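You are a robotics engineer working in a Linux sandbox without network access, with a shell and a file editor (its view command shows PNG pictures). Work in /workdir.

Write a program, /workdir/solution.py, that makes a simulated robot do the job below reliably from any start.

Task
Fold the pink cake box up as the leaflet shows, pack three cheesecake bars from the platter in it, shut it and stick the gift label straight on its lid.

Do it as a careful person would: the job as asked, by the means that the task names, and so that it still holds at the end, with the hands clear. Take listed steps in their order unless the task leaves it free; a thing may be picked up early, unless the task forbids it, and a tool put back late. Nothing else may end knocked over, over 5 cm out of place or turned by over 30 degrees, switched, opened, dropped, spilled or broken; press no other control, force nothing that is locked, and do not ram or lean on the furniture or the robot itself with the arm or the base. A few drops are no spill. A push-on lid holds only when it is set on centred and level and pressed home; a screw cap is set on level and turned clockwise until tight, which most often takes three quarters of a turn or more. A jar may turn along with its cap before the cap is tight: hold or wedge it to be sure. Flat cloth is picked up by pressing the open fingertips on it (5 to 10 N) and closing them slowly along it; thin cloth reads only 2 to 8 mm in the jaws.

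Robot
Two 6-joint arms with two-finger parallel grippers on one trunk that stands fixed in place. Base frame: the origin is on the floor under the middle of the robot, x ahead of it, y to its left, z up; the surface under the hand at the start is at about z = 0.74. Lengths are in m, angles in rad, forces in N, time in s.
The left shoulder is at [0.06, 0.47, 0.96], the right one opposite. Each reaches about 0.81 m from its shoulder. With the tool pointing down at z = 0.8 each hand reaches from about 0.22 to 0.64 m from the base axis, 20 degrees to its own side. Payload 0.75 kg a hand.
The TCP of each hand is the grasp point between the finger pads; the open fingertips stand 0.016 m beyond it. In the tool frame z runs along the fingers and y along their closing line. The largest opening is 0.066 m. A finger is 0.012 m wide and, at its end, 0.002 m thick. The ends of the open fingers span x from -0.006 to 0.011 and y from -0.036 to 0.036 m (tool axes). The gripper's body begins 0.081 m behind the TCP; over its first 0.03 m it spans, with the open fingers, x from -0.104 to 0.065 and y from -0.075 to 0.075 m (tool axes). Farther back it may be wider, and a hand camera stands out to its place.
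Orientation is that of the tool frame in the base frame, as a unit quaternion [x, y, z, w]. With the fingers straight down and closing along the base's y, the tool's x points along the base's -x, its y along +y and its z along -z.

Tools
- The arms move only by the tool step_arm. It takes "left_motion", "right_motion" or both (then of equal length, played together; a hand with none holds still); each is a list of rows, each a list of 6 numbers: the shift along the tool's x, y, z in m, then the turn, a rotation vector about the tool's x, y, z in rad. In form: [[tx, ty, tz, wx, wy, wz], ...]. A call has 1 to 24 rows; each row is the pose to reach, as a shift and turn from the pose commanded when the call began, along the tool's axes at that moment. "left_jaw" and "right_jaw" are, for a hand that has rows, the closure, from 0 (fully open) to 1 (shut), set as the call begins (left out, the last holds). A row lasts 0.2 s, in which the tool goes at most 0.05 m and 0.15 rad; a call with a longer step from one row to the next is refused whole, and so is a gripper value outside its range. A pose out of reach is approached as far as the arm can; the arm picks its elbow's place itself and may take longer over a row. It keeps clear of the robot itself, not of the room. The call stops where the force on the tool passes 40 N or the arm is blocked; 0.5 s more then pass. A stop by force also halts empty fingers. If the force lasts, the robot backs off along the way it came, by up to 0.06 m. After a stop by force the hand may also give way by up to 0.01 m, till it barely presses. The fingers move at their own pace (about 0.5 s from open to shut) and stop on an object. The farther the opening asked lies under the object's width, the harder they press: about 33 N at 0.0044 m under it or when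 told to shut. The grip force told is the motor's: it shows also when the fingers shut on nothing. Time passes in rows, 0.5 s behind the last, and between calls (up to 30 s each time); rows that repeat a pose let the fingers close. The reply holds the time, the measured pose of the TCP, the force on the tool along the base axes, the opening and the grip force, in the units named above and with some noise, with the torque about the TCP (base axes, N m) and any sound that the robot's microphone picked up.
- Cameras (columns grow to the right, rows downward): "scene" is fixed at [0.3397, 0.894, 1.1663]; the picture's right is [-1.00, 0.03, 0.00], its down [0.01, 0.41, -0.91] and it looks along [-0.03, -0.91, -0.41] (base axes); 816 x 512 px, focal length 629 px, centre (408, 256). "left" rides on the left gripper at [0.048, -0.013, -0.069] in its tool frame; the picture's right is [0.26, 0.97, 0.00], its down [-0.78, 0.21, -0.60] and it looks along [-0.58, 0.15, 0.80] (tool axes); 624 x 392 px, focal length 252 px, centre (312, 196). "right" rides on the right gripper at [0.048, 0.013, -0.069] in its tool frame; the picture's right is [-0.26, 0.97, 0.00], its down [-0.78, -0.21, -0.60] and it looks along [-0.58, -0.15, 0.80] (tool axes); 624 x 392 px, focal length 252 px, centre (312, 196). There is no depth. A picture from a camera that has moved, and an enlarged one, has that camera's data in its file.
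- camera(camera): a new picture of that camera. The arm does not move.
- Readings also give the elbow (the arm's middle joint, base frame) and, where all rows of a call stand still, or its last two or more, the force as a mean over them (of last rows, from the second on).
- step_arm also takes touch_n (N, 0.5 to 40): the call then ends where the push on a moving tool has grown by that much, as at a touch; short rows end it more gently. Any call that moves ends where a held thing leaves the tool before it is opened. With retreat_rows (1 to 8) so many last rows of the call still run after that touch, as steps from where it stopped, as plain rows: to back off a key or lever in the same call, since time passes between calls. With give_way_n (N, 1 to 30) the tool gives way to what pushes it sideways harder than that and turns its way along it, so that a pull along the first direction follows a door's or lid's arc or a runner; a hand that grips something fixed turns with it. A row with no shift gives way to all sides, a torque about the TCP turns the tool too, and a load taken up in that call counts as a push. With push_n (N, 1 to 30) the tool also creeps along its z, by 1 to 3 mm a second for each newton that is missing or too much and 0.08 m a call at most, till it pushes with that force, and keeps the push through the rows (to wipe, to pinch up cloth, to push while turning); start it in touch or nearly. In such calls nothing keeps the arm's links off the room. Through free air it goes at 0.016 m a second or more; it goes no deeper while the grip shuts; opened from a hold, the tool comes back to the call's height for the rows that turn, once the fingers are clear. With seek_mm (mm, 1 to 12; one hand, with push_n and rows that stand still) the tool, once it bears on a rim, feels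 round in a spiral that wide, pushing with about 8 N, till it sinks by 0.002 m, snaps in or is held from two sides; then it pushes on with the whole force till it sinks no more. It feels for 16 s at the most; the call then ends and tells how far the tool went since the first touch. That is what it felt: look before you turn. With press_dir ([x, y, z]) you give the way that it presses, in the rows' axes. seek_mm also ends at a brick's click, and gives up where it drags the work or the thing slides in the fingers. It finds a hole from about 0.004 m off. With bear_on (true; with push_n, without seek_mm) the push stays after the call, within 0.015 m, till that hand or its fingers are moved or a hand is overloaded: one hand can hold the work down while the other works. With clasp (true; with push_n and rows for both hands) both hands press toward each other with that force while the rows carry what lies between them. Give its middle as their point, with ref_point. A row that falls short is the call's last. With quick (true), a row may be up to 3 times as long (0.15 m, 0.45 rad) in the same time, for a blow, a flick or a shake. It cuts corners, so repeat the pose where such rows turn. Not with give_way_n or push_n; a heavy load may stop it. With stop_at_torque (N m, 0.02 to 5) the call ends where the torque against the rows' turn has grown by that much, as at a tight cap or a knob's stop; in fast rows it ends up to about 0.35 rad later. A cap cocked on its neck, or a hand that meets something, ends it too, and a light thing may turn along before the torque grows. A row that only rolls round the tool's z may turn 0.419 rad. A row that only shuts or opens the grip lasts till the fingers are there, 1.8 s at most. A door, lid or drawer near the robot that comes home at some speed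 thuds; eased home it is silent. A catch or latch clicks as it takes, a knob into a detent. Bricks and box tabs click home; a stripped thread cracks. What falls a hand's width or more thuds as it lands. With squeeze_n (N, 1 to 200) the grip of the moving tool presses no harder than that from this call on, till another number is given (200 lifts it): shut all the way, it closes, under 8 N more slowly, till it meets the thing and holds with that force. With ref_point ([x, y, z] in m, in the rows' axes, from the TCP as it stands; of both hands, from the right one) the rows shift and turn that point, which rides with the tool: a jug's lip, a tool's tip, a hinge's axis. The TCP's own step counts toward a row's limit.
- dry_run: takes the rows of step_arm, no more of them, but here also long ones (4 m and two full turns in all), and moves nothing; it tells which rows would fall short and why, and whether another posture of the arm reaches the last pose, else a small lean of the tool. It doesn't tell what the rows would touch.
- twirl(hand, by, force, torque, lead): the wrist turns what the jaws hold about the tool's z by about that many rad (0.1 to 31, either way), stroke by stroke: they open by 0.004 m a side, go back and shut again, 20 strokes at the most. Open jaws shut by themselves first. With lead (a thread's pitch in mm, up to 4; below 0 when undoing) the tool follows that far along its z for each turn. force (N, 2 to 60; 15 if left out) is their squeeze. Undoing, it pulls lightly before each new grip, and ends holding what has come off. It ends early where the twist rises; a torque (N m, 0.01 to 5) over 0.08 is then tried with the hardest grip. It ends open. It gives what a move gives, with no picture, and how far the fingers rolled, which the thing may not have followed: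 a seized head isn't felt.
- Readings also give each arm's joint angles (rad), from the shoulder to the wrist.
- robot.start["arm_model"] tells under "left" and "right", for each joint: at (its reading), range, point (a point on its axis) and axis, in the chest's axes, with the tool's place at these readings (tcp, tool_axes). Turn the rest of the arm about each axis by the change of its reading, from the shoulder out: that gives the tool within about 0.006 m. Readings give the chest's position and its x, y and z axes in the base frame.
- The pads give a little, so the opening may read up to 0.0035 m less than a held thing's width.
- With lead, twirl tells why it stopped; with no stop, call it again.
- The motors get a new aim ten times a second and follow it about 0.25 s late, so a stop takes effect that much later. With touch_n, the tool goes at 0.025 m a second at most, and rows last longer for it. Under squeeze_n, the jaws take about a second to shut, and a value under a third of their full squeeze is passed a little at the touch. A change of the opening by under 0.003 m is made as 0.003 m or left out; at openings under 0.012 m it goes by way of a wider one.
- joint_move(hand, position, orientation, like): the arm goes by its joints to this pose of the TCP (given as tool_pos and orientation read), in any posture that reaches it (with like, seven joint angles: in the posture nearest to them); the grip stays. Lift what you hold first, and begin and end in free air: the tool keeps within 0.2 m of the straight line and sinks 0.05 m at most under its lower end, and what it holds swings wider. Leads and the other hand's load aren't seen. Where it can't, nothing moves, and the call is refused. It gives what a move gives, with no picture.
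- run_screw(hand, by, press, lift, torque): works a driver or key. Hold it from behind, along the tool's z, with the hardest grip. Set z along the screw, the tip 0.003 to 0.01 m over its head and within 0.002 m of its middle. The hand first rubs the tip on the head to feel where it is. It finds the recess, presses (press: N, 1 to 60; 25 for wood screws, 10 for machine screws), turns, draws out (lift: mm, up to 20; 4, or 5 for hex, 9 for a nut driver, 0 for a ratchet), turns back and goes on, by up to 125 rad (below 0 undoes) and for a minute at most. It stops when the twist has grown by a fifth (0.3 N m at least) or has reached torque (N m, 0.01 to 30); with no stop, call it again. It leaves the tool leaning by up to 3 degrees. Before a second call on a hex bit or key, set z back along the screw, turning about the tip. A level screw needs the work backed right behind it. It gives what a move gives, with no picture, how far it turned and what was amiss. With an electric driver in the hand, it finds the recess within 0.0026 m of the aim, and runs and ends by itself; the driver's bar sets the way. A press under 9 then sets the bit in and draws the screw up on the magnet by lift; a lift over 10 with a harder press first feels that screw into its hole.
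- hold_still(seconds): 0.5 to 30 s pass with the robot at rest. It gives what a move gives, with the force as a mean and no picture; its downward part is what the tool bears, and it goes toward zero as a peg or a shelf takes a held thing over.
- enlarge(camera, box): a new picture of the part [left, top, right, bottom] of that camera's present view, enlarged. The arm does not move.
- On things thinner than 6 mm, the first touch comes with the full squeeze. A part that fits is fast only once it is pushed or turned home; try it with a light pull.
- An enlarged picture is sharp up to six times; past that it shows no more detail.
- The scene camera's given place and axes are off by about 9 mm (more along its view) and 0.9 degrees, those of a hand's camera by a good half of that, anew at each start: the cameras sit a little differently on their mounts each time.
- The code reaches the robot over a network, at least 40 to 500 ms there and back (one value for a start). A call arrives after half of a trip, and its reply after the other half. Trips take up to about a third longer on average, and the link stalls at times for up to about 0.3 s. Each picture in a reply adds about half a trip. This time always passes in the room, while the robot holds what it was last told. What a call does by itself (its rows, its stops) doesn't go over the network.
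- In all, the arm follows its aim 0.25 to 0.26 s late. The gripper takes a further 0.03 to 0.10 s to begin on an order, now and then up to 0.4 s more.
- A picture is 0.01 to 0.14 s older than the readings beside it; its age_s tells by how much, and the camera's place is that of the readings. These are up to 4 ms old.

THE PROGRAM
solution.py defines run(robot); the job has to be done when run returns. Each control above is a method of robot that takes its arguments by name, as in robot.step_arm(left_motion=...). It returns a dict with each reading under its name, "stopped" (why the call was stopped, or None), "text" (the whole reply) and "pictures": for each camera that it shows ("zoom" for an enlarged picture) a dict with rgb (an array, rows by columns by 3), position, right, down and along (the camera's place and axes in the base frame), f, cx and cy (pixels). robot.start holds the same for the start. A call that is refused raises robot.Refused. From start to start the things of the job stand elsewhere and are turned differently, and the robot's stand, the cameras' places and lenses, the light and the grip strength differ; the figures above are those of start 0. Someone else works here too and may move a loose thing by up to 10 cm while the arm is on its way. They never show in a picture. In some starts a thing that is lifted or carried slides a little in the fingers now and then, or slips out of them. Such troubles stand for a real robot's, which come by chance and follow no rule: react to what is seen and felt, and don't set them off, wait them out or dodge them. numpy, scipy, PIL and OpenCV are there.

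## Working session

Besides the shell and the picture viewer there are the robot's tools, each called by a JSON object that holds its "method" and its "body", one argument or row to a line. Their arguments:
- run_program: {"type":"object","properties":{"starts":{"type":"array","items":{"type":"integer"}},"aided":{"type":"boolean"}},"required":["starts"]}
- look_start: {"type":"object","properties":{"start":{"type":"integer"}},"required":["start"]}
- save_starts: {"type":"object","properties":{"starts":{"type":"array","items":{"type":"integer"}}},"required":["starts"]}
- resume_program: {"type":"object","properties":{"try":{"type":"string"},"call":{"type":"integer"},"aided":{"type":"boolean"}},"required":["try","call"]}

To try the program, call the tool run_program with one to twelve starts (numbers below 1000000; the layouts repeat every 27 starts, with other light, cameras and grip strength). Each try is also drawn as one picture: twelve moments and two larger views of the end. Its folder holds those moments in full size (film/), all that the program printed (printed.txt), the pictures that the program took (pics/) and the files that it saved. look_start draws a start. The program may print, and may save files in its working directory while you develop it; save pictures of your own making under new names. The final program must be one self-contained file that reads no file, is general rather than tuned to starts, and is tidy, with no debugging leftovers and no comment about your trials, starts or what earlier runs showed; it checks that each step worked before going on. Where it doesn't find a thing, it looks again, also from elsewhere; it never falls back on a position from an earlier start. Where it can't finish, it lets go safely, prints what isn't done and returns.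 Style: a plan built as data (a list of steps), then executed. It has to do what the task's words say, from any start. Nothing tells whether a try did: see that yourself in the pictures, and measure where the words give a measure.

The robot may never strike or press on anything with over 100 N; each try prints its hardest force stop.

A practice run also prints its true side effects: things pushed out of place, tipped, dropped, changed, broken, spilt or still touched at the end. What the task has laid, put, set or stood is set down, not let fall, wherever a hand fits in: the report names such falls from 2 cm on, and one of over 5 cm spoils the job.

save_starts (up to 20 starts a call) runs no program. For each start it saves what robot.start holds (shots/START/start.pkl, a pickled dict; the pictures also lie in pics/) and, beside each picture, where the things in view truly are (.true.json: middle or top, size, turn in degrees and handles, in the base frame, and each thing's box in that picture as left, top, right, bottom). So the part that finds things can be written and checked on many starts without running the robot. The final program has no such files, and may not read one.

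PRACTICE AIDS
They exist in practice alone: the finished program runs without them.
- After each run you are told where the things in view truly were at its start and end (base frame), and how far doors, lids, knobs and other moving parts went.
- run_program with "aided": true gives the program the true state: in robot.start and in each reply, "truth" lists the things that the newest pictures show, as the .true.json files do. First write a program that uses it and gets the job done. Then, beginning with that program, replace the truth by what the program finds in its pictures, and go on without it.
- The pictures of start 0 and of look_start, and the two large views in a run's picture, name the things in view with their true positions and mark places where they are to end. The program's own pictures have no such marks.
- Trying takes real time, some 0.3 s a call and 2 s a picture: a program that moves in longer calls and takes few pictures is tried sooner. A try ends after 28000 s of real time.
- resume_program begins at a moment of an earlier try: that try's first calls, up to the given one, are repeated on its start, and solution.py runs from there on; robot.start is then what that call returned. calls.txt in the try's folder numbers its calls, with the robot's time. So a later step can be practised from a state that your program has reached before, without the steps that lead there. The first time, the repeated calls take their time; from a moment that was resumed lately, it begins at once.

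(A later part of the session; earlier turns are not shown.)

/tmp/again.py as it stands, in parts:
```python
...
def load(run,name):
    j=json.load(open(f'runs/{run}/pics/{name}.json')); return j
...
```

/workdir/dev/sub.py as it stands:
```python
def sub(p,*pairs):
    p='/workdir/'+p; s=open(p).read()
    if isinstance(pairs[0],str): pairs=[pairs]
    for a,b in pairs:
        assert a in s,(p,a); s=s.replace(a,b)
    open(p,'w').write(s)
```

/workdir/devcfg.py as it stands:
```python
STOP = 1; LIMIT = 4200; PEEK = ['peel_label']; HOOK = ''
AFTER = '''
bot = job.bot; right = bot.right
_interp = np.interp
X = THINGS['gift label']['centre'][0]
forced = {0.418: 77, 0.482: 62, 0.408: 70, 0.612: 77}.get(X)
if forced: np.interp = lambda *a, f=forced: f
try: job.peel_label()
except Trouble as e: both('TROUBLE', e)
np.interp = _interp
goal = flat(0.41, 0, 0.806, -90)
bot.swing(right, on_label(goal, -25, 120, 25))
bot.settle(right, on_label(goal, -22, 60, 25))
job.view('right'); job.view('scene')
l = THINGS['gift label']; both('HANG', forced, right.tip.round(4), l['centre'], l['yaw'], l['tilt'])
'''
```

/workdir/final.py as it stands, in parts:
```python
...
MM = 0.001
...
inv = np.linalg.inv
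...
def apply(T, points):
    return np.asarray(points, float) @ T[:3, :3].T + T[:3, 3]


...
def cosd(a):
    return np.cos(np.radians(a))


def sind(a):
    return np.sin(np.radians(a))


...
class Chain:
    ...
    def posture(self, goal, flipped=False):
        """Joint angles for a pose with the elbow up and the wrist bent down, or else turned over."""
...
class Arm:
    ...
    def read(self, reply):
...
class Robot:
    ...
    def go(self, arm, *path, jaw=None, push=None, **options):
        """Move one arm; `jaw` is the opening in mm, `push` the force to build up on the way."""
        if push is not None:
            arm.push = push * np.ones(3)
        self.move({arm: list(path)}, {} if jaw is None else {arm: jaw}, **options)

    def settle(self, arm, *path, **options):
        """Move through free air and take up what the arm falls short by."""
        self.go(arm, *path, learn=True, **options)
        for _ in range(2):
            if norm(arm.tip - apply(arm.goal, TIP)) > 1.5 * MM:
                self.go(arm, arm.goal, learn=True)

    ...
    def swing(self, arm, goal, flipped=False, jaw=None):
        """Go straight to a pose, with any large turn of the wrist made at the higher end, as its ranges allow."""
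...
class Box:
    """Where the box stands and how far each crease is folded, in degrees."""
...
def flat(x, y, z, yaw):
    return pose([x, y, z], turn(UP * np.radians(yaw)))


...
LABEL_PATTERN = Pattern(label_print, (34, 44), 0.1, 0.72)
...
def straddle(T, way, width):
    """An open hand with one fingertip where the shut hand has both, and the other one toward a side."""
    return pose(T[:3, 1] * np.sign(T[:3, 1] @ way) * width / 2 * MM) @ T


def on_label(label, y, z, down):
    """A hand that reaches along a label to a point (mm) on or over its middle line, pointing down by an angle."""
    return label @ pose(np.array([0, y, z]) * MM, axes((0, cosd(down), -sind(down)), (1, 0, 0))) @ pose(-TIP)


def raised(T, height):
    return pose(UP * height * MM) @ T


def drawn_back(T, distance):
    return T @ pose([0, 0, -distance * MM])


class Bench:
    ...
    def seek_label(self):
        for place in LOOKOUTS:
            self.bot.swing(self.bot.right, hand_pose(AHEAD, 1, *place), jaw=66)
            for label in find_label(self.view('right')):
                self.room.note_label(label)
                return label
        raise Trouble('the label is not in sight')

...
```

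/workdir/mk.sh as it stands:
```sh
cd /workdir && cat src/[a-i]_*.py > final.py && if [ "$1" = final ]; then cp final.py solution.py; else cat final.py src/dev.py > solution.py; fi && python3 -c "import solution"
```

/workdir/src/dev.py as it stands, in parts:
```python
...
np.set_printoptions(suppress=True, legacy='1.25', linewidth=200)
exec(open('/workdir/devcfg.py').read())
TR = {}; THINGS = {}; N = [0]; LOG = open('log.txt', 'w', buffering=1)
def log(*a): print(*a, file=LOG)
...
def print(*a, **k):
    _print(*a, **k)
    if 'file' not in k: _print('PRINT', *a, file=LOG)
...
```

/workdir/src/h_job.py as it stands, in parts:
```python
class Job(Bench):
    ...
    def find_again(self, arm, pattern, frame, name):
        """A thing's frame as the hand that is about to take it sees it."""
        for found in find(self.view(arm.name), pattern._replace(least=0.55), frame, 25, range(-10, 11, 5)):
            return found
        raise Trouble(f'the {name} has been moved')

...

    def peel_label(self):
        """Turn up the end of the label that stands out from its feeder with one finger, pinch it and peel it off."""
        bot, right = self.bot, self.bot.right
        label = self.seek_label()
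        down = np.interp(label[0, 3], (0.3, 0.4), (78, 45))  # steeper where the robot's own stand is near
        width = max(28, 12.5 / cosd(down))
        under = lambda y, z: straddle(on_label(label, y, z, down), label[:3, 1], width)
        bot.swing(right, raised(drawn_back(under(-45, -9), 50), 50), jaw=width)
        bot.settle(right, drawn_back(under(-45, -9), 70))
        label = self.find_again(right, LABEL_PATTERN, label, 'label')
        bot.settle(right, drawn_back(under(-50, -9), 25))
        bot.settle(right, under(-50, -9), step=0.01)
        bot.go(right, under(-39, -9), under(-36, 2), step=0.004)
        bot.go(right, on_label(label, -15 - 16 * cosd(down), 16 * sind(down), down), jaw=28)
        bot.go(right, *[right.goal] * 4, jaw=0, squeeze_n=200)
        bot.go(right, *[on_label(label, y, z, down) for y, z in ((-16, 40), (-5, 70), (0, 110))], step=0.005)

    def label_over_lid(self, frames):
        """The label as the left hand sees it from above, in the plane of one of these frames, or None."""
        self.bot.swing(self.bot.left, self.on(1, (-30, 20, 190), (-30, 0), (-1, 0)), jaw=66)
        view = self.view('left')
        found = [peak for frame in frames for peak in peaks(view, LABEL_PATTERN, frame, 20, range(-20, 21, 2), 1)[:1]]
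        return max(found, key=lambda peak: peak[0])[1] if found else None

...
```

```bash
cd /workdir; cat > /tmp/lp.py <<'E'
import re,sys,numpy as np,glob
sys.path.insert(0,'/workdir')
from final import *
for f in sys.argv[1:]:
    print('==',f)
    L=open(f+'/log.txt').read().split('\n')
    import pickle
    lk=pickle.load(open(sorted(glob.glob(f+'/look*.pkl'))[-1],'rb')); B=Box(*lk[0]).frame
    lab=None
    for l in L:
        m=re.match(r'AGAIN \(array\(\[(.*?)\]\), (.*?)\)',l)
        if m: p=[float(x) for x in m.group(1).split(',')]; lab=flat(*p,float(m.group(2))); print(l)
        elif l.startswith('LABEL'): print(l)
        elif lab is not None:
            m=re.search(r'(\d+) step (\S+) R\[(.*?)\] F\[(.*?)\] w(\S+)(.*)',l)
            if m:
                p=np.array(m.group(3).split(),float); F=np.array(m.group(4).split(),float)
                print(m.group(1),m.group(2)[:16],(apply(inv(lab)@B,p*MM)/MM).round(1),((inv(lab)@B)[:3,:3]@F).round(),m.group(5),m.group(6)[:100],end=' ')
            elif '|| label' in l: print(l.split('||')[1])
    print()
E
python3 /tmp/lp.py runs/087_start{10,6,4,11,7}
```

```text
== runs/087_start10
LABEL (array([ 0.292, -0.391]), -75.5) [[0.288, -0.389, 0.815], -75.0]
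LABEL (array([ 0.292, -0.391]), -75.5) [[0.288, -0.389, 0.815], -75.0]
AGAIN (array([ 0.2918, -0.3913,  0.815 ]), -75.5) [ 0.2917 -0.3909  0.815 ] -75.5
43 peel_label:1553< [ -0.6 -25.8  21.5] [0. 0. 1.] 60.1   label [0.288, -0.389, 0.815] -75.0 0
45 peel_label:1554< [  0.4 -21.3  -2.4] [0. 0. 2.] 60.1   label [0.288, -0.389, 0.815] -75.0 0
47 peel_label:1555< [-1.6 -8.3  8.4] [-1. -1. -1.] 60.1   label [0.291, -0.388, 0.824] -75.0 0
49 peel_label:1556< [ -2.  -16.2  17.6] [ 1.  2. -1.] 28.1   label [0.294, -0.387, 0.828] -75.0 0
51 peel_label:1557< [ -2.3 -18.3  16.7] [0. 1. 1.] 0.0   label [0.299, -0.386, 0.83] -75.0 0
53 peel_label:1558< [ -0.7  -0.3 110.8] [-1.  1.  0.] 0.0   label [0.294, -0.389, 0.895] -75.0 79
55 <module>:11<run_ [-357.1  184.6  109.5] [ 2. -1. -1.] 0.0  56 <module>:12<run_ [-356.1  185.4   49.9] [0. 0. 2.] 0.0  57 <module>:12<run_ [-352.6  189.5   47.1] [ 2. -1.  0.] 0.0  58 <module>:12<run_ [-354.1  191.4   49.7] [ 3. -1.  1.] 0.0  
== runs/087_start6
LABEL (array([ 0.417, -0.371]), -86.0) [[0.418, -0.374, 0.815], -85.0]
LABEL (array([ 0.417, -0.371]), -86.0) [[0.418, -0.374, 0.815], -85.0]
AGAIN (array([ 0.4198, -0.3723,  0.815 ]), -85.5) [ 0.4173 -0.3714  0.815 ] -86.0
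47 peel_label:1553< [  1.2 -23.1  24.7] [0. 0. 0.] 55.8   label [0.418, -0.374, 0.815] -85.0 0
49 peel_label:1553< [  0.8 -25.3  22.1] [0. 0. 0.] 55.8   label [0.418, -0.374, 0.815] -85.0 0
51 peel_label:1553< [  2.2 -26.5  21.6] [1. 1. 0.] 55.8   label [0.418, -0.374, 0.815] -85.0 0
53 peel_label:1554< [  0.1 -23.1  -1.4] [0. 0. 1.] 55.8   label [0.418, -0.374, 0.815] -85.0 0
55 peel_label:1555< [ -3.1 -10.7   6.5] [ 1. -2.  0.] 56.2   label [0.419, -0.374, 0.823] -85.0 0
57 peel_label:1556< [ -4.3 -16.8  15.5] [-1.  2.  0.] 28.2   label [0.427, -0.372, 0.829] -86.0 18
59 peel_label:1557< [ -4.4 -16.5  17.9] [-1.  2. -1.] 0.0   label [0.431, -0.371, 0.834] -85.0 15
61 peel_label:1558< [ -4.6   0.6 110.7] [ 0.  0. -1.] 0.0   label [0.425, -0.372, 0.901] -84.0 79
63 <module>:11<run_ [-376.8  -11.5  107.6] [ 3. -0.  0.] 0.0  64 <module>:12<run_ [-375.5   -5.5   46.8] [-1. -1.  2.] 0.0  65 <module>:12<run_ [-374.    -3.3   46.6] [-1.  1.  1.] 0.0  66 <module>:12<run_ [-373.4   -3.3   46.6] [ 1. -2.  1.] 0.0  
== runs/087_start4
LABEL (array([ 0.481, -0.269]), -87.5) [[0.482, -0.27, 0.815], -87.0]
LABEL (array([ 0.481, -0.269]), -87.5) [[0.482, -0.27, 0.815], -87.0]
AGAIN (array([ 0.4816, -0.2695,  0.815 ]), -87.5) [ 0.4806 -0.2685  0.815 ] -87.5
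50 peel_label:1553< [  1.1 -45.6  23.4] [ 1. -3.  0.] 28.0   label [0.482, -0.27, 0.815] -87.0 0
52 peel_label:1553< [  0.6 -44.2  22.8] [ 0. -1.  1.] 28.0   label [0.482, -0.27, 0.815] -87.0 0
54 peel_label:1553< [ -0.  -45.2  21.8] [-0.  1.  0.] 28.0   label [0.482, -0.27, 0.815] -87.0 0
56 peel_label:1554< [  0.  -42.   -4.9] [ 0. -1.  1.] 28.0   label [0.482, -0.27, 0.815] -87.0 0
58 peel_label:1554< [ -0.4 -37.9  -3.7] [ 1. -3.  0.] 28.0   label [0.482, -0.27, 0.815] -87.0 0
60 peel_label:1555< [  0.9 -24.6   8.7] [-0.  1. -1.] 28.0   label [0.483, -0.27, 0.822] -87.0 0
62 peel_label:1556< [  0.6 -23.3  14.6] [-1.  0. -1.] 28.0   label [0.484, -0.27, 0.824] -87.0 0
64 peel_label:1557< [  0.8 -23.   15. ] [-0. -2.  0.] 0.0   label [0.49, -0.269, 0.829] -87.0 1
66 peel_label:1558< [ -0.3  -0.6 109.4] [-1.  0. -2.] 0.0   label [0.495, -0.269, 0.896] -87.0 66
68 <module>:11<run_ [-274.6  -87.   110.1] [ 3. -1.  0.] 0.0  69 <module>:12<run_ [-270.4  -81.5   47.8] [ 0. -1.  1.] 0.0  70 <module>:12<run_ [-271.   -81.1   47.5] [ 2. -0.  1.] 0.0  71 <module>:12<run_ [-271.1  -81.2   47.5] [1. 0. 1.] 0.0  
== runs/087_start11
LABEL (array([ 0.4  , -0.411]), -117.0) [[0.408, -0.407, 0.815], -116.0]
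LABEL (array([ 0.4 , -0.41]), -117.0) [[0.408, -0.407, 0.815], -116.0]
AGAIN (array([ 0.4024, -0.4118,  0.815 ]), -117.0) [ 0.3995 -0.4097  0.815 ] -117.0
50 peel_label:1553< [  1.4 -39.7  27.9] [0. 0. 1.] 37.0   label [0.408, -0.407, 0.815] -116.0 0
52 peel_label:1553< [  1.5 -39.6  22.4] [0. 0. 1.] 37.0   label [0.408, -0.407, 0.815] -116.0 0
54 peel_label:1553< [  1.3 -39.3  20.8] [ 0. -1.  1.] 37.0   label [0.408, -0.407, 0.815] -116.0 0
56 peel_label:1554< [ -0.6 -34.8  -2.6] [ 0. -1.  1.] 37.0   label [0.408, -0.407, 0.815] -116.0 0
58 peel_label:1554< [  0.2 -34.1  -3.9] [ 2. -1.  1.] 37.0   label [0.408, -0.407, 0.815] -116.0 0
60 peel_label:1554< [ -0.2 -32.3  -3.3] [0. 0. 0.] 37.0   label [0.408, -0.407, 0.815] -116.0 0
62 peel_label:1555< [ -2.4 -16.7  12. ] [ 0. -1. -3.] 37.0   label [0.416, -0.411, 0.821] -116.0 5
64 peel_label:1556< [ -3.  -18.3  19.1] [ 0.  0. -3.] 28.1   label [0.417, -0.412, 0.826] -116.0 15
66 peel_label:1557< [ -4.1 -16.6  22.1] [1. 0. 0.] 0.0   label [0.423, -0.414, 0.829] -117.0 0
68 peel_label:1558< [ -1.7   1.2 114.4] [ 0. -1. -2.] 0.0   label [0.42, -0.415, 0.893] -117.0 72
70 <module>:11<run_ [-359.3 -206.2  116.2] [3. 0. 1.] 0.0  71 <module>:12<run_ [-362.  -200.5   54.1] [ 0. -1.  1.] 0.0  72 <module>:12<run_ [-361.8 -200.2   53.7] [0. 0. 1.] 0.0  73 <module>:12<run_ [-360.5 -199.5   51.2] [0. 0. 0.] 0.0  
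== runs/087_start7
LABEL (array([ 0.61 , -0.279]), -119.5) [[0.612, -0.272, 0.815], -119.0]
LABEL (array([ 0.61 , -0.279]), -119.5) [[0.612, -0.272, 0.815], -119.0]
AGAIN (array([ 0.6089, -0.2767,  0.815 ]), -119.0) [ 0.61  -0.279  0.815] -119.5
52 peel_label:1553< [ -1.8 -30.4  23.3] [-1.  1.  1.] 55.8   label [0.612, -0.272, 0.815] -119.0 0
54 peel_label:1553< [ -0.1 -29.2  22. ] [-0. -1.  0.] 55.8   label [0.612, -0.272, 0.815] -119.0 0
56 peel_label:1554< [  2.3 -22.4  -5.4] [1. 1. 0.] 55.8   label [0.612, -0.272, 0.815] -119.0 0
58 peel_label:1554< [  5.  -22.9  -7.1] [ 2. -1. -1.] 55.8   label [0.612, -0.272, 0.815] -119.0 0
60 peel_label:1554< [  3.  -21.3  -5.5] [ 3. -1.  0.] 55.8   label [0.612, -0.272, 0.815] -119.0 0
62 peel_label:1555< [ -6.2 -10.8  14.9] [ 1. -0. -1.] 55.8   label [0.612, -0.272, 0.815] -119.0 0
64 peel_label:1556< [ -6.8 -21.9  18.3] [-4.  2.  0.] 27.9   label [0.612, -0.272, 0.815] -119.0 0
66 peel_label:1557< [ -6.5 -21.4  18.8] [-3.  2. -1.] 0.0   label [0.612, -0.272, 0.815] -119.0 0
68 peel_label:1558< [ -5.6  -2.3 116.9] [ 4. -2. -1.] 0.0   label [0.612, -0.272, 0.815] -119.0 0
70 <module>:11<run_ [-137.1 -339.6  116.7] [4. 0. 0.] 0.0  71 <module>:12<run_ [-138.1 -333.2   56.2] [-1. -1.  1.] 0.0  72 <module>:12<run_ [-137.2 -329.    52.2] [ 1. -1.  0.] 0.0  73 <module>:12<run_ [-134.8 -327.8   51. ] [0. 0. 1.] 0.0  
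```

```bash
cd /workdir; python3 - <<'E'
import sys; sys.path.insert(0,'dev')
from sub import sub
s=open('src/h_job.py').read()
a=s.index('    def peel_label(self):'); b=s.index('    def label_over_lid')
new='''    def peel_label(self):
        """Turn up the end of the label that stands out from its feeder with one finger, pinch it and peel it off."""
        bot, right = self.bot, self.bot.right
        label = self.seek_label()
        for down in np.linspace(np.interp(label[0, 3], (0.3, 0.4), (78, 50)), 78, 8):  # steeper near the robot's stand
            q = right.chain.posture(on_label(label, -30, 0, down))[0]
            if q[4] > 0.33 and abs(q[5]) < 2.3:
                break
        width = min(21 / cosd(down), 66)
        depth = 0.65 * width * cosd(down)
        under = lambda y, z=-depth: straddle(on_label(label, y, z, down), label[:3, 1], width)
        bot.swing(right, raised(drawn_back(under(-45), 50), 50), jaw=width)
        bot.settle(right, drawn_back(under(-45), 70))
        label = self.find_again(right, LABEL_PATTERN, label, 'label')
        bot.settle(right, drawn_back(under(-53), 25))
        bot.settle(right, under(-53), step=0.01)
        bot.settle(right, under(-38), step=0.005)
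        bot.go(right, under(-35, 1), step=0.004)
        bot.settle(right, on_label(label, -15 - 14 * cosd(down), 14 * sind(down), down), jaw=26)
        bot.go(right, *[right.goal] * 4, jaw=0, squeeze_n=200)
        bot.go(right, *[on_label(label, y, z, down) for y, z in ((-16, 40), (-5, 70), (0, 110))], step=0.005)

'''
open('src/h_job.py','w').write(s[:a]+new+s[b:])
sub('devcfg.py',"{0.418: 77, 0.482: 62, 0.408: 70, 0.612: 77}","{0.418: 78, 0.408: 78, 0.612: 78}")
E
sh mk.sh; rm -f log.txt;  for l in "0.288 -0.389 -75" "0.28 -0.41 -90" "0.28 -0.33 -65" "0.28 -0.27 -90" "0.28 -0.3 -122" "0.34 -0.39 -75" "0.37 -0.41 -67" "0.4 -0.41 -67" "0.62 -0.26 -124" "0.62 -0.26 -65" "0.62 -0.42 -124" "0.62 -0.42 -65" "0.5 -0.42 -90" "0.45 -0.26 -65"; do echo $l; python3 chk.py label $l | grep -v 'hover\|hold:\|^24' | cut -c1-200; done
```

```text
0.288 -0.389 -75
0.28 -0.41 -90
     STRETCH right stick_label: bot.swing(right, on_label(goal, -25, 120, 25)) [ 1.17 -0.49  2.87 -1.31  1.12  0.43]
0.28 -0.33 -65
0.28 -0.27 -90
     TRUNK right stick_label: bot.swing(right, on_label(goal, -25, 120, 25)) [ 0.139 -0.149  1.031]
0.28 -0.3 -122
0.34 -0.39 -75
0.37 -0.41 -67
0.4 -0.41 -67
     UNREACH right peel_label: bot.settle(right, drawn_back(under(-45), 70)) [ 0.335 -0.438  0.883] 0.003 [-0.12 -0.42  2.77  1.12  0.37 -3.05]
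     UNREACH right peel_label: bot.go(right, *[on_label(label, y, z, down) for y, z in ((-1 [ 0.395 -0.412  0.885] 0.023 [ 0.04 -0.2   2.58  1.16  0.25  3.05]
0.62 -0.26 -124
0.62 -0.26 -65
0.62 -0.42 -124
0.62 -0.42 -65
0.5 -0.42 -90
0.45 -0.26 -65
```

{"method": "run_program", "body": {
  "starts": [10,6,4,11,7,2],
  "aided": true
}}

```text
start 10: the program ran to its end; ended at 87 s after 82 calls; force stops 0; side effects: cb label is still touched; picture: runs/088_start10/film.png
truly, at the start (base frame, m): pink cake box middle [0.451, -0.049, 0.741], turned 138.0 degrees; cheesecake bar middle [0.457, 0.436, 0.758], turned 138.0 degrees; pink cake box inside top [0.448, -0.052, 0.743], turned 138.0 degrees; cheesecake bar middle [0.347, 0.326, 0.758], turned 137.0 degrees; cheesecake bar middle [0.402, 0.381, 0.758], turned 133.0 degrees; gift label middle [0.288, -0.389, 0.815], turned -75.0 degrees; pink cake box right back ear middle [0.307, -0.037, 0.741], turned to 0.0 degrees (shut 90.0, open 0.0); pink cake box back wall middle [0.392, -0.115, 0.741], turned to -0.0 degrees (shut 90.0, open 0.0); pink cake box right lid wing middle [0.255, -0.109, 0.741], turned to 0.0 degrees (shut 90.0, open 0.0); pink cake box right outer wall middle [0.358, 0.035, 0.741], turned to -0.0 degrees (shut 90.0, open 0.0); pink cake box lid middle [0.334, -0.179, 0.741], turned to -0.0 degrees (shut 90.0, open 0.0); pink cake box right wall top middle [0.332, 0.058, 0.741], turned to 0.0 degrees (shut 90.0, open 0.0); pink cake box right inner wall middle [0.306, 0.081, 0.741], turned to 0.0 degrees (shut 90.0, open 0.0); pink cake box left back ear middle [0.478, -0.19, 0.741], turned to 0.0 degrees (shut 90.0, open 0.0); pink cake box right front ear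 middle [0.423, 0.092, 0.741], turned to -0.0 degrees (shut 90.0, open 0.0); pink cake box tuck flap middle [0.279, -0.24, 0.741], turned to -0.0 degrees (shut 90.0, open 0.0)
truly, at the end (base frame, m): pink cake box middle [0.451, -0.049, 0.741], turned 138.0 degrees; cheesecake bar middle [0.457, 0.436, 0.758], turned 138.0 degrees; pink cake box inside top [0.448, -0.052, 0.743], turned 138.0 degrees; cheesecake bar middle [0.402, 0.381, 0.758], turned 133.0 degrees; gift label middle [0.399, -0.001, 0.853], turned -91.0 degrees; pink cake box right outer wall middle [0.358, 0.035, 0.741], turned to -0.0 degrees (shut 90.0, open 0.0); pink cake box right wall top middle [0.332, 0.058, 0.741], turned to 0.0 degrees (shut 90.0, open 0.0); pink cake box right back ear middle [0.307, -0.037, 0.741], turned to 0.0 degrees (shut 90.0, open 0.0); pink cake box right front ear middle [0.423, 0.092, 0.741], turned to -0.0 degrees (shut 90.0, open 0.0); pink cake box right inner wall middle [0.306, 0.081, 0.741], turned to 0.0 degrees (shut 90.0, open 0.0); pink cake box back wall middle [0.392, -0.115, 0.741], turned to -0.0 degrees (shut 90.0, open 0.0); pink cake box front wall middle [0.509, 0.016, 0.741], turned to 0.0 degrees (shut 90.0, open 0.0); pink cake box right lid wing middle [0.255, -0.109, 0.741], turned to 0.0 degrees (shut 90.0, open 0.0); pink cake box lid middle [0.334, -0.179, 0.741], turned to -0.0 degrees (shut 90.0, open 0.0); pink cake box left outer wall middle [0.543, -0.133, 0.741], turned to -0.0 degrees (shut 90.0, open 0.0); pink cake box left back ear middle [0.478, -0.19, 0.741], turned to 0.0 degrees (shut 90.0, open 0.0)
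truly, parts that move: pink cake box right back ear turns from 90 (shut) to 0 (open) degrees: 0 at the start, 0 to 0 on the way, 0 at the end; pink cake box back wall turns from 90 (shut) to 0 (open) degrees: -0 at the start, -0 to -0 on the way, -0 at the end; pink cake box right lid wing turns from 90 (shut) to 0 (open) degrees: 0 at the start, 0 to 0 on the way, 0 at the end; pink cake box right outer wall turns from 90 (shut) to 0 (open) degrees: -0 at the start, -0 to -0 on the way, -0 at the end; pink cake box lid turns from 90 (shut) to 0 (open) degrees: -0 at the start, -0 to -0 on the way, -0 at the end; pink cake box right wall top turns from 90 (shut) to 0 (open) degrees: 0 at the start, 0 to 0 on the way, 0 at the end; pink cake box right inner wall turns from 90 (shut) to 0 (open) degrees: 0 at the start, 0 to 0 on the way, 0 at the end; pink cake box left back ear turns from 90 (shut) to 0 (open) degrees: 0 at the start, 0 to 0 on the way, 0 at the end
HANG None [ 0.39   -0.0024  0.8611] [0.399, -0.001, 0.853] -91.0 25
END step 1 t=86 real 140 |  | 0.451 -0.049 138 tilt 0

start 6: the program ran to its end; ended at 81 s after 79 calls; force stops 0; side effects: cb label is still touched; picture: runs/088_start6/film.png
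truly, at the start (base frame, m): pink cake box middle [0.353, 0.017, 0.741], turned -44.0 degrees; cheesecake bar middle [0.64, 0.398, 0.758], turned -65.0 degrees; pink cake box inside top [0.356, 0.02, 0.743], turned -44.0 degrees; cheesecake bar middle [0.568, 0.367, 0.758], turned -69.0 degrees; cheesecake bar middle [0.496, 0.337, 0.758], turned -64.0 degrees; gift label middle [0.418, -0.374, 0.815], turned -85.0 degrees; pink cake box left lid wing middle [0.399, 0.215, 0.741], turned to 0.0 degrees (shut 90.0, open 0.0); pink cake box front wall middle [0.292, -0.046, 0.741], turned to 0.0 degrees (shut 90.0, open 0.0); pink cake box left back ear middle [0.331, 0.159, 0.741], turned to 0.0 degrees (shut 90.0, open 0.0); pink cake box left front ear middle [0.21, 0.034, 0.741], turned to -0.0 degrees (shut 90.0, open 0.0); pink cake box right front ear middle [0.376, -0.126, 0.741], turned to -0.0 degrees (shut 90.0, open 0.0); pink cake box left outer wall middle [0.263, 0.104, 0.741], turned to -0.0 degrees (shut 90.0, open 0.0); pink cake box lid middle [0.474, 0.142, 0.741], turned to -0.0 degrees (shut 90.0, open 0.0); pink cake box right outer wall middle [0.443, -0.07, 0.741], turned to -0.0 degrees (shut 90.0, open 0.0); pink cake box left wall top middle [0.238, 0.128, 0.741], turned to 0.0 degrees (shut 90.0, open 0.0); pink cake box left inner wall middle [0.214, 0.152, 0.741], turned to 0.0 degrees (shut 90.0, open 0.0)
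truly, at the end (base frame, m): pink cake box middle [0.353, 0.017, 0.741], turned -44.0 degrees; cheesecake bar middle [0.64, 0.398, 0.758], turned -65.0 degrees; pink cake box inside top [0.356, 0.02, 0.743], turned -44.0 degrees; cheesecake bar middle [0.568, 0.367, 0.758], turned -69.0 degrees; cheesecake bar middle [0.496, 0.337, 0.758], turned -64.0 degrees; gift label middle [0.393, -0.002, 0.861], turned -90.0 degrees; pink cake box back wall middle [0.414, 0.08, 0.741], turned to -0.0 degrees (shut 90.0, open 0.0); pink cake box front wall middle [0.292, -0.046, 0.741], turned to 0.0 degrees (shut 90.0, open 0.0); pink cake box right outer wall middle [0.443, -0.07, 0.741], turned to -0.0 degrees (shut 90.0, open 0.0); pink cake box right back ear middle [0.496, -0.001, 0.741], turned to 0.0 degrees (shut 90.0, open 0.0); pink cake box right front ear middle [0.376, -0.126, 0.741], turned to -0.0 degrees (shut 90.0, open 0.0); pink cake box right wall top middle [0.468, -0.094, 0.741], turned to 0.0 degrees (shut 90.0, open 0.0); pink cake box left outer wall middle [0.263, 0.104, 0.741], turned to -0.0 degrees (shut 90.0, open 0.0); pink cake box left back ear middle [0.331, 0.159, 0.741], turned to 0.0 degrees (shut 90.0, open 0.0); pink cake box left front ear middle [0.21, 0.034, 0.741], turned to -0.0 degrees (shut 90.0, open 0.0); pink cake box right inner wall middle [0.493, -0.118, 0.741], turned to 0.0 degrees (shut 90.0, open 0.0)
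truly, parts that move: pink cake box left lid wing turns from 90 (shut) to 0 (open) degrees: 0 at the start, 0 to 0 on the way, 0 at the end; pink cake box front wall turns from 90 (shut) to 0 (open) degrees: 0 at the start, 0 to 0 on the way, 0 at the end; pink cake box left back ear turns from 90 (shut) to 0 (open) degrees: 0 at the start, 0 to 0 on the way, 0 at the end; pink cake box left front ear turns from 90 (shut) to 0 (open) degrees: -0 at the start, -0 to -0 on the way, -0 at the end; pink cake box right front ear turns from 90 (shut) to 0 (open) degrees: -0 at the start, -0 to -0 on the way, -0 at the end; pink cake box left outer wall turns from 90 (shut) to 0 (open) degrees: -0 at the start, -0 to -0 on the way, -0 at the end; pink cake box lid turns from 90 (shut) to 0 (open) degrees: -0 at the start, -0 to -0 on the way, -0 at the end; pink cake box right outer wall turns from 90 (shut) to 0 (open) degrees: -0 at the start, -0 to -0 on the way, -0 at the end
HANG 78 [0.3873 0.0005 0.865 ] [0.393, -0.001, 0.861] -90.0 25
END step 1 t=81 real 130 |  | 0.353 0.017 -44 tilt 0

start 4: the program ran to its end; ended at 75 s after 67 calls; force stops 0; side effects: cb label is still touched; picture: runs/088_start4/film.png
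truly, at the start (base frame, m): pink cake box middle [0.392, 0.091, 0.741], turned 64.0 degrees; cheesecake bar middle [0.376, 0.536, 0.758], turned 158.0 degrees; pink cake box inside top [0.389, 0.093, 0.743], turned 64.0 degrees; cheesecake bar middle [0.343, 0.466, 0.758], turned 153.0 degrees; cheesecake bar middle [0.309, 0.395, 0.758], turned 157.0 degrees; gift label middle [0.482, -0.27, 0.815], turned -87.0 degrees; pink cake box left back ear middle [0.264, 0.025, 0.741], turned to 0.0 degrees (shut 90.0, open 0.0); pink cake box left outer wall middle [0.338, -0.022, 0.741], turned to -0.0 degrees (shut 90.0, open 0.0); pink cake box back wall middle [0.313, 0.129, 0.741], turned to -0.0 degrees (shut 90.0, open 0.0); pink cake box left wall top middle [0.323, -0.053, 0.741], turned to 0.0 degrees (shut 90.0, open 0.0); pink cake box left lid wing middle [0.189, 0.072, 0.741], turned to 0.0 degrees (shut 90.0, open 0.0); pink cake box left inner wall middle [0.308, -0.084, 0.741], turned to 0.0 degrees (shut 90.0, open 0.0); pink cake box lid middle [0.235, 0.167, 0.741], turned to -0.0 degrees (shut 90.0, open 0.0); pink cake box left front ear middle [0.421, -0.05, 0.741], turned to -0.0 degrees (shut 90.0, open 0.0); pink cake box front wall middle [0.471, 0.053, 0.741], turned to 0.0 degrees (shut 90.0, open 0.0); pink cake box tuck flap middle [0.161, 0.202, 0.741], turned to -0.0 degrees (shut 90.0, open 0.0)
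truly, at the end (base frame, m): pink cake box middle [0.392, 0.091, 0.741], turned 64.0 degrees; cheesecake bar middle [0.376, 0.536, 0.758], turned 158.0 degrees; pink cake box inside top [0.389, 0.093, 0.743], turned 64.0 degrees; cheesecake bar middle [0.343, 0.466, 0.758], turned 153.0 degrees; cheesecake bar middle [0.309, 0.395, 0.758], turned 157.0 degrees; gift label middle [0.408, -0.003, 0.85], turned -90.0 degrees; pink cake box left outer wall middle [0.338, -0.022, 0.741], turned to -0.0 degrees (shut 90.0, open 0.0); pink cake box left front ear middle [0.421, -0.05, 0.741], turned to -0.0 degrees (shut 90.0, open 0.0); pink cake box left wall top middle [0.323, -0.053, 0.741], turned to 0.0 degrees (shut 90.0, open 0.0); pink cake box front wall middle [0.471, 0.053, 0.741], turned to 0.0 degrees (shut 90.0, open 0.0); pink cake box left inner wall middle [0.308, -0.084, 0.741], turned to 0.0 degrees (shut 90.0, open 0.0); pink cake box left back ear middle [0.264, 0.025, 0.741], turned to 0.0 degrees (shut 90.0, open 0.0); pink cake box back wall middle [0.313, 0.129, 0.741], turned to -0.0 degrees (shut 90.0, open 0.0); pink cake box left lid wing middle [0.189, 0.072, 0.741], turned to 0.0 degrees (shut 90.0, open 0.0); pink cake box right lid wing middle [0.281, 0.262, 0.741], turned to 0.0 degrees (shut 90.0, open 0.0); pink cake box right front ear middle [0.52, 0.157, 0.741], turned to -0.0 degrees (shut 90.0, open 0.0)
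truly, parts that move: pink cake box left back ear turns from 90 (shut) to 0 (open) degrees: 0 at the start, 0 to 0 on the way, 0 at the end; pink cake box left outer wall turns from 90 (shut) to 0 (open) degrees: -0 at the start, -0 to -0 on the way, -0 at the end; pink cake box back wall turns from 90 (shut) to 0 (open) degrees: -0 at the start, -0 to -0 on the way, -0 at the end; pink cake box left wall top turns from 90 (shut) to 0 (open) degrees: 0 at the start, 0 to 0 on the way, 0 at the end; pink cake box left lid wing turns from 90 (shut) to 0 (open) degrees: 0 at the start, 0 to 0 on the way, 0 at the end; pink cake box left inner wall turns from 90 (shut) to 0 (open) degrees: 0 at the start, 0 to 0 on the way, 0 at the end; pink cake box lid turns from 90 (shut) to 0 (open) degrees: -0 at the start, -0 to -0 on the way, -0 at the end; pink cake box left front ear turns from 90 (shut) to 0 (open) degrees: -0 at the start, -0 to -0 on the way, -0 at the end
drawing back: the right arm cannot reach [0.283 0.044 0.982]
HANG None [ 0.3878 -0.0013  0.8628] [0.408, -0.003, 0.85] -90.0 33
END step 1 t=75 real 119 |  | 0.392 0.091 64 tilt 0

start 11: the program ran to its end; ended at 74 s after 71 calls; force stops 0; side effects: cb label is still touched; picture: runs/088_start11/film.png
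truly, at the start (base frame, m): pink cake box middle [0.348, -0.013, 0.741], turned -92.0 degrees; cheesecake bar middle [0.357, 0.469, 0.758], turned 18.0 degrees; pink cake box inside top [0.352, -0.013, 0.743], turned -92.0 degrees; cheesecake bar middle [0.401, 0.319, 0.758], turned 19.0 degrees; cheesecake bar middle [0.379, 0.394, 0.758], turned 14.0 degrees; gift label middle [0.408, -0.407, 0.815], turned -116.0 degrees; pink cake box right outer wall middle [0.344, -0.138, 0.741], turned to -0.0 degrees (shut 90.0, open 0.0); pink cake box right wall top middle [0.343, -0.173, 0.741], turned to 0.0 degrees (shut 90.0, open 0.0); pink cake box right back ear middle [0.431, -0.131, 0.741], turned to 0.0 degrees (shut 90.0, open 0.0); pink cake box right front ear middle [0.258, -0.125, 0.741], turned to -0.0 degrees (shut 90.0, open 0.0); pink cake box back wall middle [0.436, -0.016, 0.741], turned to -0.0 degrees (shut 90.0, open 0.0); pink cake box front wall middle [0.26, -0.01, 0.741], turned to 0.0 degrees (shut 90.0, open 0.0); pink cake box right inner wall middle [0.342, -0.207, 0.741], turned to 0.0 degrees (shut 90.0, open 0.0); pink cake box right lid wing middle [0.519, -0.124, 0.741], turned to 0.0 degrees (shut 90.0, open 0.0); pink cake box lid middle [0.522, -0.019, 0.741], turned to -0.0 degrees (shut 90.0, open 0.0); pink cake box left outer wall middle [0.352, 0.112, 0.741], turned to -0.0 degrees (shut 90.0, open 0.0)
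truly, at the end (base frame, m): pink cake box middle [0.348, -0.013, 0.741], turned -92.0 degrees; cheesecake bar middle [0.357, 0.469, 0.758], turned 18.0 degrees; pink cake box inside top [0.352, -0.013, 0.743], turned -92.0 degrees; cheesecake bar middle [0.401, 0.319, 0.758], turned 19.0 degrees; cheesecake bar middle [0.379, 0.394, 0.758], turned 14.0 degrees; gift label middle [0.405, 0.002, 0.853], turned -89.0 degrees; pink cake box back wall middle [0.436, -0.016, 0.741], turned to -0.0 degrees (shut 90.0, open 0.0); pink cake box left outer wall middle [0.352, 0.112, 0.741], turned to -0.0 degrees (shut 90.0, open 0.0); pink cake box left back ear middle [0.438, 0.099, 0.741], turned to 0.0 degrees (shut 90.0, open 0.0); pink cake box front wall middle [0.26, -0.01, 0.741], turned to 0.0 degrees (shut 90.0, open 0.0); pink cake box left wall top middle [0.353, 0.147, 0.741], turned to 0.0 degrees (shut 90.0, open 0.0); pink cake box right back ear middle [0.431, -0.131, 0.741], turned to 0.0 degrees (shut 90.0, open 0.0); pink cake box right outer wall middle [0.344, -0.138, 0.741], turned to -0.0 degrees (shut 90.0, open 0.0); pink cake box lid middle [0.522, -0.019, 0.741], turned to -0.0 degrees (shut 90.0, open 0.0); pink cake box left front ear middle [0.265, 0.105, 0.741], turned to -0.0 degrees (shut 90.0, open 0.0); pink cake box left lid wing middle [0.526, 0.087, 0.741], turned to 0.0 degrees (shut 90.0, open 0.0)
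truly, parts that move: pink cake box right outer wall turns from 90 (shut) to 0 (open) degrees: -0 at the start, -0 to -0 on the way, -0 at the end; pink cake box right wall top turns from 90 (shut) to 0 (open) degrees: 0 at the start, 0 to 0 on the way, 0 at the end; pink cake box right back ear turns from 90 (shut) to 0 (open) degrees: 0 at the start, 0 to 0 on the way, 0 at the end; pink cake box right front ear turns from 90 (shut) to 0 (open) degrees: -0 at the start, -0 to -0 on the way, -0 at the end; pink cake box back wall turns from 90 (shut) to 0 (open) degrees: -0 at the start, -0 to -0 on the way, -0 at the end; pink cake box front wall turns from 90 (shut) to 0 (open) degrees: 0 at the start, 0 to 0 on the way, 0 at the end; pink cake box right inner wall turns from 90 (shut) to 0 (open) degrees: 0 at the start, 0 to 0 on the way, 0 at the end; pink cake box right lid wing turns from 90 (shut) to 0 (open) degrees: 0 at the start, 0 to 0 on the way, 0 at the end
HANG 78 [ 0.3884 -0.003   0.8615] [0.405, 0.002, 0.853] -89.0 33
END step 1 t=74 real 114 |  | 0.348 -0.013 -92 tilt 0

start 7: the program ran to its end; ended at 112 s after 85 calls; force stops 0; side effects: cb label is still touched; picture: runs/088_start7/film.png
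truly, at the start (base frame, m): pink cake box middle [0.34, 0.064, 0.741], turned -84.0 degrees; cheesecake bar middle [0.48, 0.327, 0.758], turned 114.0 degrees; pink cake box inside top [0.344, 0.065, 0.743], turned -84.0 degrees; cheesecake bar middle [0.624, 0.387, 0.758], turned 115.0 degrees; cheesecake bar middle [0.552, 0.357, 0.758], turned 110.0 degrees; gift label middle [0.612, -0.272, 0.815], turned -119.0 degrees; pink cake box left inner wall middle [0.319, 0.257, 0.741], turned to 0.0 degrees (shut 90.0, open 0.0); pink cake box right front ear middle [0.266, -0.059, 0.741], turned to -0.0 degrees (shut 90.0, open 0.0); pink cake box left wall top middle [0.323, 0.223, 0.741], turned to 0.0 degrees (shut 90.0, open 0.0); pink cake box right outer wall middle [0.353, -0.06, 0.741], turned to -0.0 degrees (shut 90.0, open 0.0); pink cake box right wall top middle [0.356, -0.095, 0.741], turned to 0.0 degrees (shut 90.0, open 0.0); pink cake box left back ear middle [0.414, 0.188, 0.741], turned to 0.0 degrees (shut 90.0, open 0.0); pink cake box left outer wall middle [0.326, 0.189, 0.741], turned to -0.0 degrees (shut 90.0, open 0.0); pink cake box right inner wall middle [0.36, -0.129, 0.741], turned to 0.0 degrees (shut 90.0, open 0.0); pink cake box front wall middle [0.252, 0.055, 0.741], turned to -0.0 degrees (shut 90.0, open 0.0); platter middle [0.552, 0.357, 0.743], turned 112.0 degrees
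truly, at the end (base frame, m): pink cake box middle [0.34, 0.064, 0.741], turned -84.0 degrees; cheesecake bar middle [0.48, 0.327, 0.758], turned 114.0 degrees; pink cake box inside top [0.344, 0.065, 0.743], turned -84.0 degrees; cheesecake bar middle [0.624, 0.387, 0.758], turned 115.0 degrees; cheesecake bar middle [0.552, 0.357, 0.758], turned 110.0 degrees; gift label middle [0.412, 0.004, 0.852], turned -90.0 degrees; pink cake box right outer wall middle [0.353, -0.06, 0.741], turned to -0.0 degrees (shut 90.0, open 0.0); pink cake box right back ear middle [0.438, -0.041, 0.741], turned to 0.0 degrees (shut 90.0, open 0.0); pink cake box back wall middle [0.427, 0.074, 0.741], turned to -0.0 degrees (shut 90.0, open 0.0); pink cake box right wall top middle [0.356, -0.095, 0.741], turned to 0.0 degrees (shut 90.0, open 0.0); pink cake box right front ear middle [0.266, -0.059, 0.741], turned to -0.0 degrees (shut 90.0, open 0.0); pink cake box front wall middle [0.252, 0.055, 0.741], turned to -0.0 degrees (shut 90.0, open 0.0); pink cake box right inner wall middle [0.36, -0.129, 0.741], turned to 0.0 degrees (shut 90.0, open 0.0); pink cake box right lid wing middle [0.525, -0.022, 0.741], turned to 0.0 degrees (shut 90.0, open 0.0); pink cake box lid middle [0.513, 0.083, 0.741], turned to -0.0 degrees (shut 90.0, open 0.0); pink cake box left back ear middle [0.414, 0.188, 0.741], turned to 0.0 degrees (shut 90.0, open 0.0)
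truly, parts that move: pink cake box left inner wall turns from 90 (shut) to 0 (open) degrees: 0 at the start, 0 to 0 on the way, 0 at the end; pink cake box right front ear turns from 90 (shut) to 0 (open) degrees: -0 at the start, -0 to -0 on the way, -0 at the end; pink cake box left wall top turns from 90 (shut) to 0 (open) degrees: 0 at the start, 0 to 0 on the way, 0 at the end; pink cake box right outer wall turns from 90 (shut) to 0 (open) degrees: -0 at the start, -0 to -0 on the way, -0 at the end; pink cake box right wall top turns from 90 (shut) to 0 (open) degrees: 0 at the start, 0 to 0 on the way, 0 at the end; pink cake box left back ear turns from 90 (shut) to 0 (open) degrees: 0 at the start, 0 to 0 on the way, 0 at the end; pink cake box left outer wall turns from 90 (shut) to 0 (open) degrees: -0 at the start, -0 to -0 on the way, -0 at the end; pink cake box right inner wall turns from 90 (shut) to 0 (open) degrees: 0 at the start, 0 to 0 on the way, 0 at the end
HANG 78 [0.3892 0.0013 0.8671] [0.412, 0.004, 0.852] -90.0 32
END step 1 t=111 real 157 |  | 0.340 0.064 -84 tilt 0

start 2: the program ran to its end; ended at 102 s after 75 calls; force stops 0; side effects: cb label is still touched; picture: runs/088_start2/film.png
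truly, at the start (base frame, m): pink cake box middle [0.498, 0.003, 0.741], turned 109.0 degrees; cheesecake bar middle [0.336, 0.481, 0.758], turned -50.0 degrees; pink cake box inside top [0.494, 0.002, 0.743], turned 109.0 degrees; cheesecake bar middle [0.278, 0.428, 0.758], turned -45.0 degrees; cheesecake bar middle [0.394, 0.533, 0.758], turned -46.0 degrees; gift label middle [0.426, -0.362, 0.815], turned -67.0 degrees; label feeder middle [0.461, -0.347, 0.777], turned -67.0 degrees; platter middle [0.336, 0.481, 0.743], turned -48.0 degrees; pink cake box right inner wall middle [0.434, 0.186, 0.741], turned to 0.0 degrees (shut 90.0, open 0.0); lid middle [0.729, -0.445, 0.866], turned -20.0 degrees; pink cake box right wall top middle [0.445, 0.154, 0.741], turned to 0.0 degrees (shut 90.0, open 0.0); pink cake box right outer wall middle [0.457, 0.121, 0.741], turned to -0.0 degrees (shut 90.0, open 0.0); stoneware jar middle [0.729, -0.445, 0.801], turned -20.0 degrees; pink cake box right back ear middle [0.378, 0.083, 0.741], turned to 0.0 degrees (shut 90.0, open 0.0); pink cake box right front ear middle [0.542, 0.14, 0.741], turned to -0.0 degrees (shut 90.0, open 0.0); pink cake box right lid wing middle [0.298, 0.044, 0.741], turned to 0.0 degrees (shut 90.0, open 0.0)
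truly, at the end (base frame, m): pink cake box middle [0.498, 0.003, 0.741], turned 109.0 degrees; pink cake box inside top [0.494, 0.002, 0.743], turned 109.0 degrees; cheesecake bar middle [0.278, 0.428, 0.758], turned -45.0 degrees; cheesecake bar middle [0.394, 0.533, 0.758], turned -46.0 degrees; gift label middle [0.411, -0.003, 0.844], turned -90.0 degrees; pink cake box back wall middle [0.415, -0.026, 0.741], turned to -0.0 degrees (shut 90.0, open 0.0); pink cake box lid middle [0.334, -0.055, 0.741], turned to -0.0 degrees (shut 90.0, open 0.0); pink cake box right back ear middle [0.378, 0.083, 0.741], turned to 0.0 degrees (shut 90.0, open 0.0); pink cake box right lid wing middle [0.298, 0.044, 0.741], turned to 0.0 degrees (shut 90.0, open 0.0); pink cake box tuck flap middle [0.256, -0.082, 0.741], turned to -0.0 degrees (shut 90.0, open 0.0); pink cake box right outer wall middle [0.457, 0.121, 0.741], turned to -0.0 degrees (shut 90.0, open 0.0); pink cake box left lid wing middle [0.368, -0.154, 0.741], turned to 0.0 degrees (shut 90.0, open 0.0); pink cake box left back ear middle [0.455, -0.134, 0.741], turned to 0.0 degrees (shut 90.0, open 0.0); pink cake box right wall top middle [0.445, 0.154, 0.741], turned to 0.0 degrees (shut 90.0, open 0.0); pink cake box right inner wall middle [0.434, 0.186, 0.741], turned to 0.0 degrees (shut 90.0, open 0.0); pink cake box left outer wall middle [0.54, -0.115, 0.741], turned to -0.0 degrees (shut 90.0, open 0.0)
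truly, parts that move: pink cake box right inner wall turns from 90 (shut) to 0 (open) degrees: 0 at the start, 0 to 0 on the way, 0 at the end; pink cake box right wall top turns from 90 (shut) to 0 (open) degrees: 0 at the start, 0 to 0 on the way, 0 at the end; pink cake box right outer wall turns from 90 (shut) to 0 (open) degrees: -0 at the start, -0 to -0 on the way, -0 at the end; pink cake box right back ear turns from 90 (shut) to 0 (open) degrees: 0 at the start, 0 to 0 on the way, 0 at the end; pink cake box right front ear turns from 90 (shut) to 0 (open) degrees: -0 at the start, -0 to -0 on the way, -0 at the end; pink cake box right lid wing turns from 90 (shut) to 0 (open) degrees: 0 at the start, 0 to 0 on the way, 0 at the end; pink cake box left lid wing turns from 90 (shut) to 0 (open) degrees: 0 at the start, 0 to 0 on the way, 0 at the end; pink cake box tuck flap turns from 90 (shut) to 0 (open) degrees: -0 at the start, -0 to -0 on the way, -0 at the end
HANG None [ 0.388  -0.0031  0.8604] [0.411, -0.003, 0.844] -90.0 33
END step 1 t=100 real 138 |  | 0.498 0.003 109 tilt 0
```

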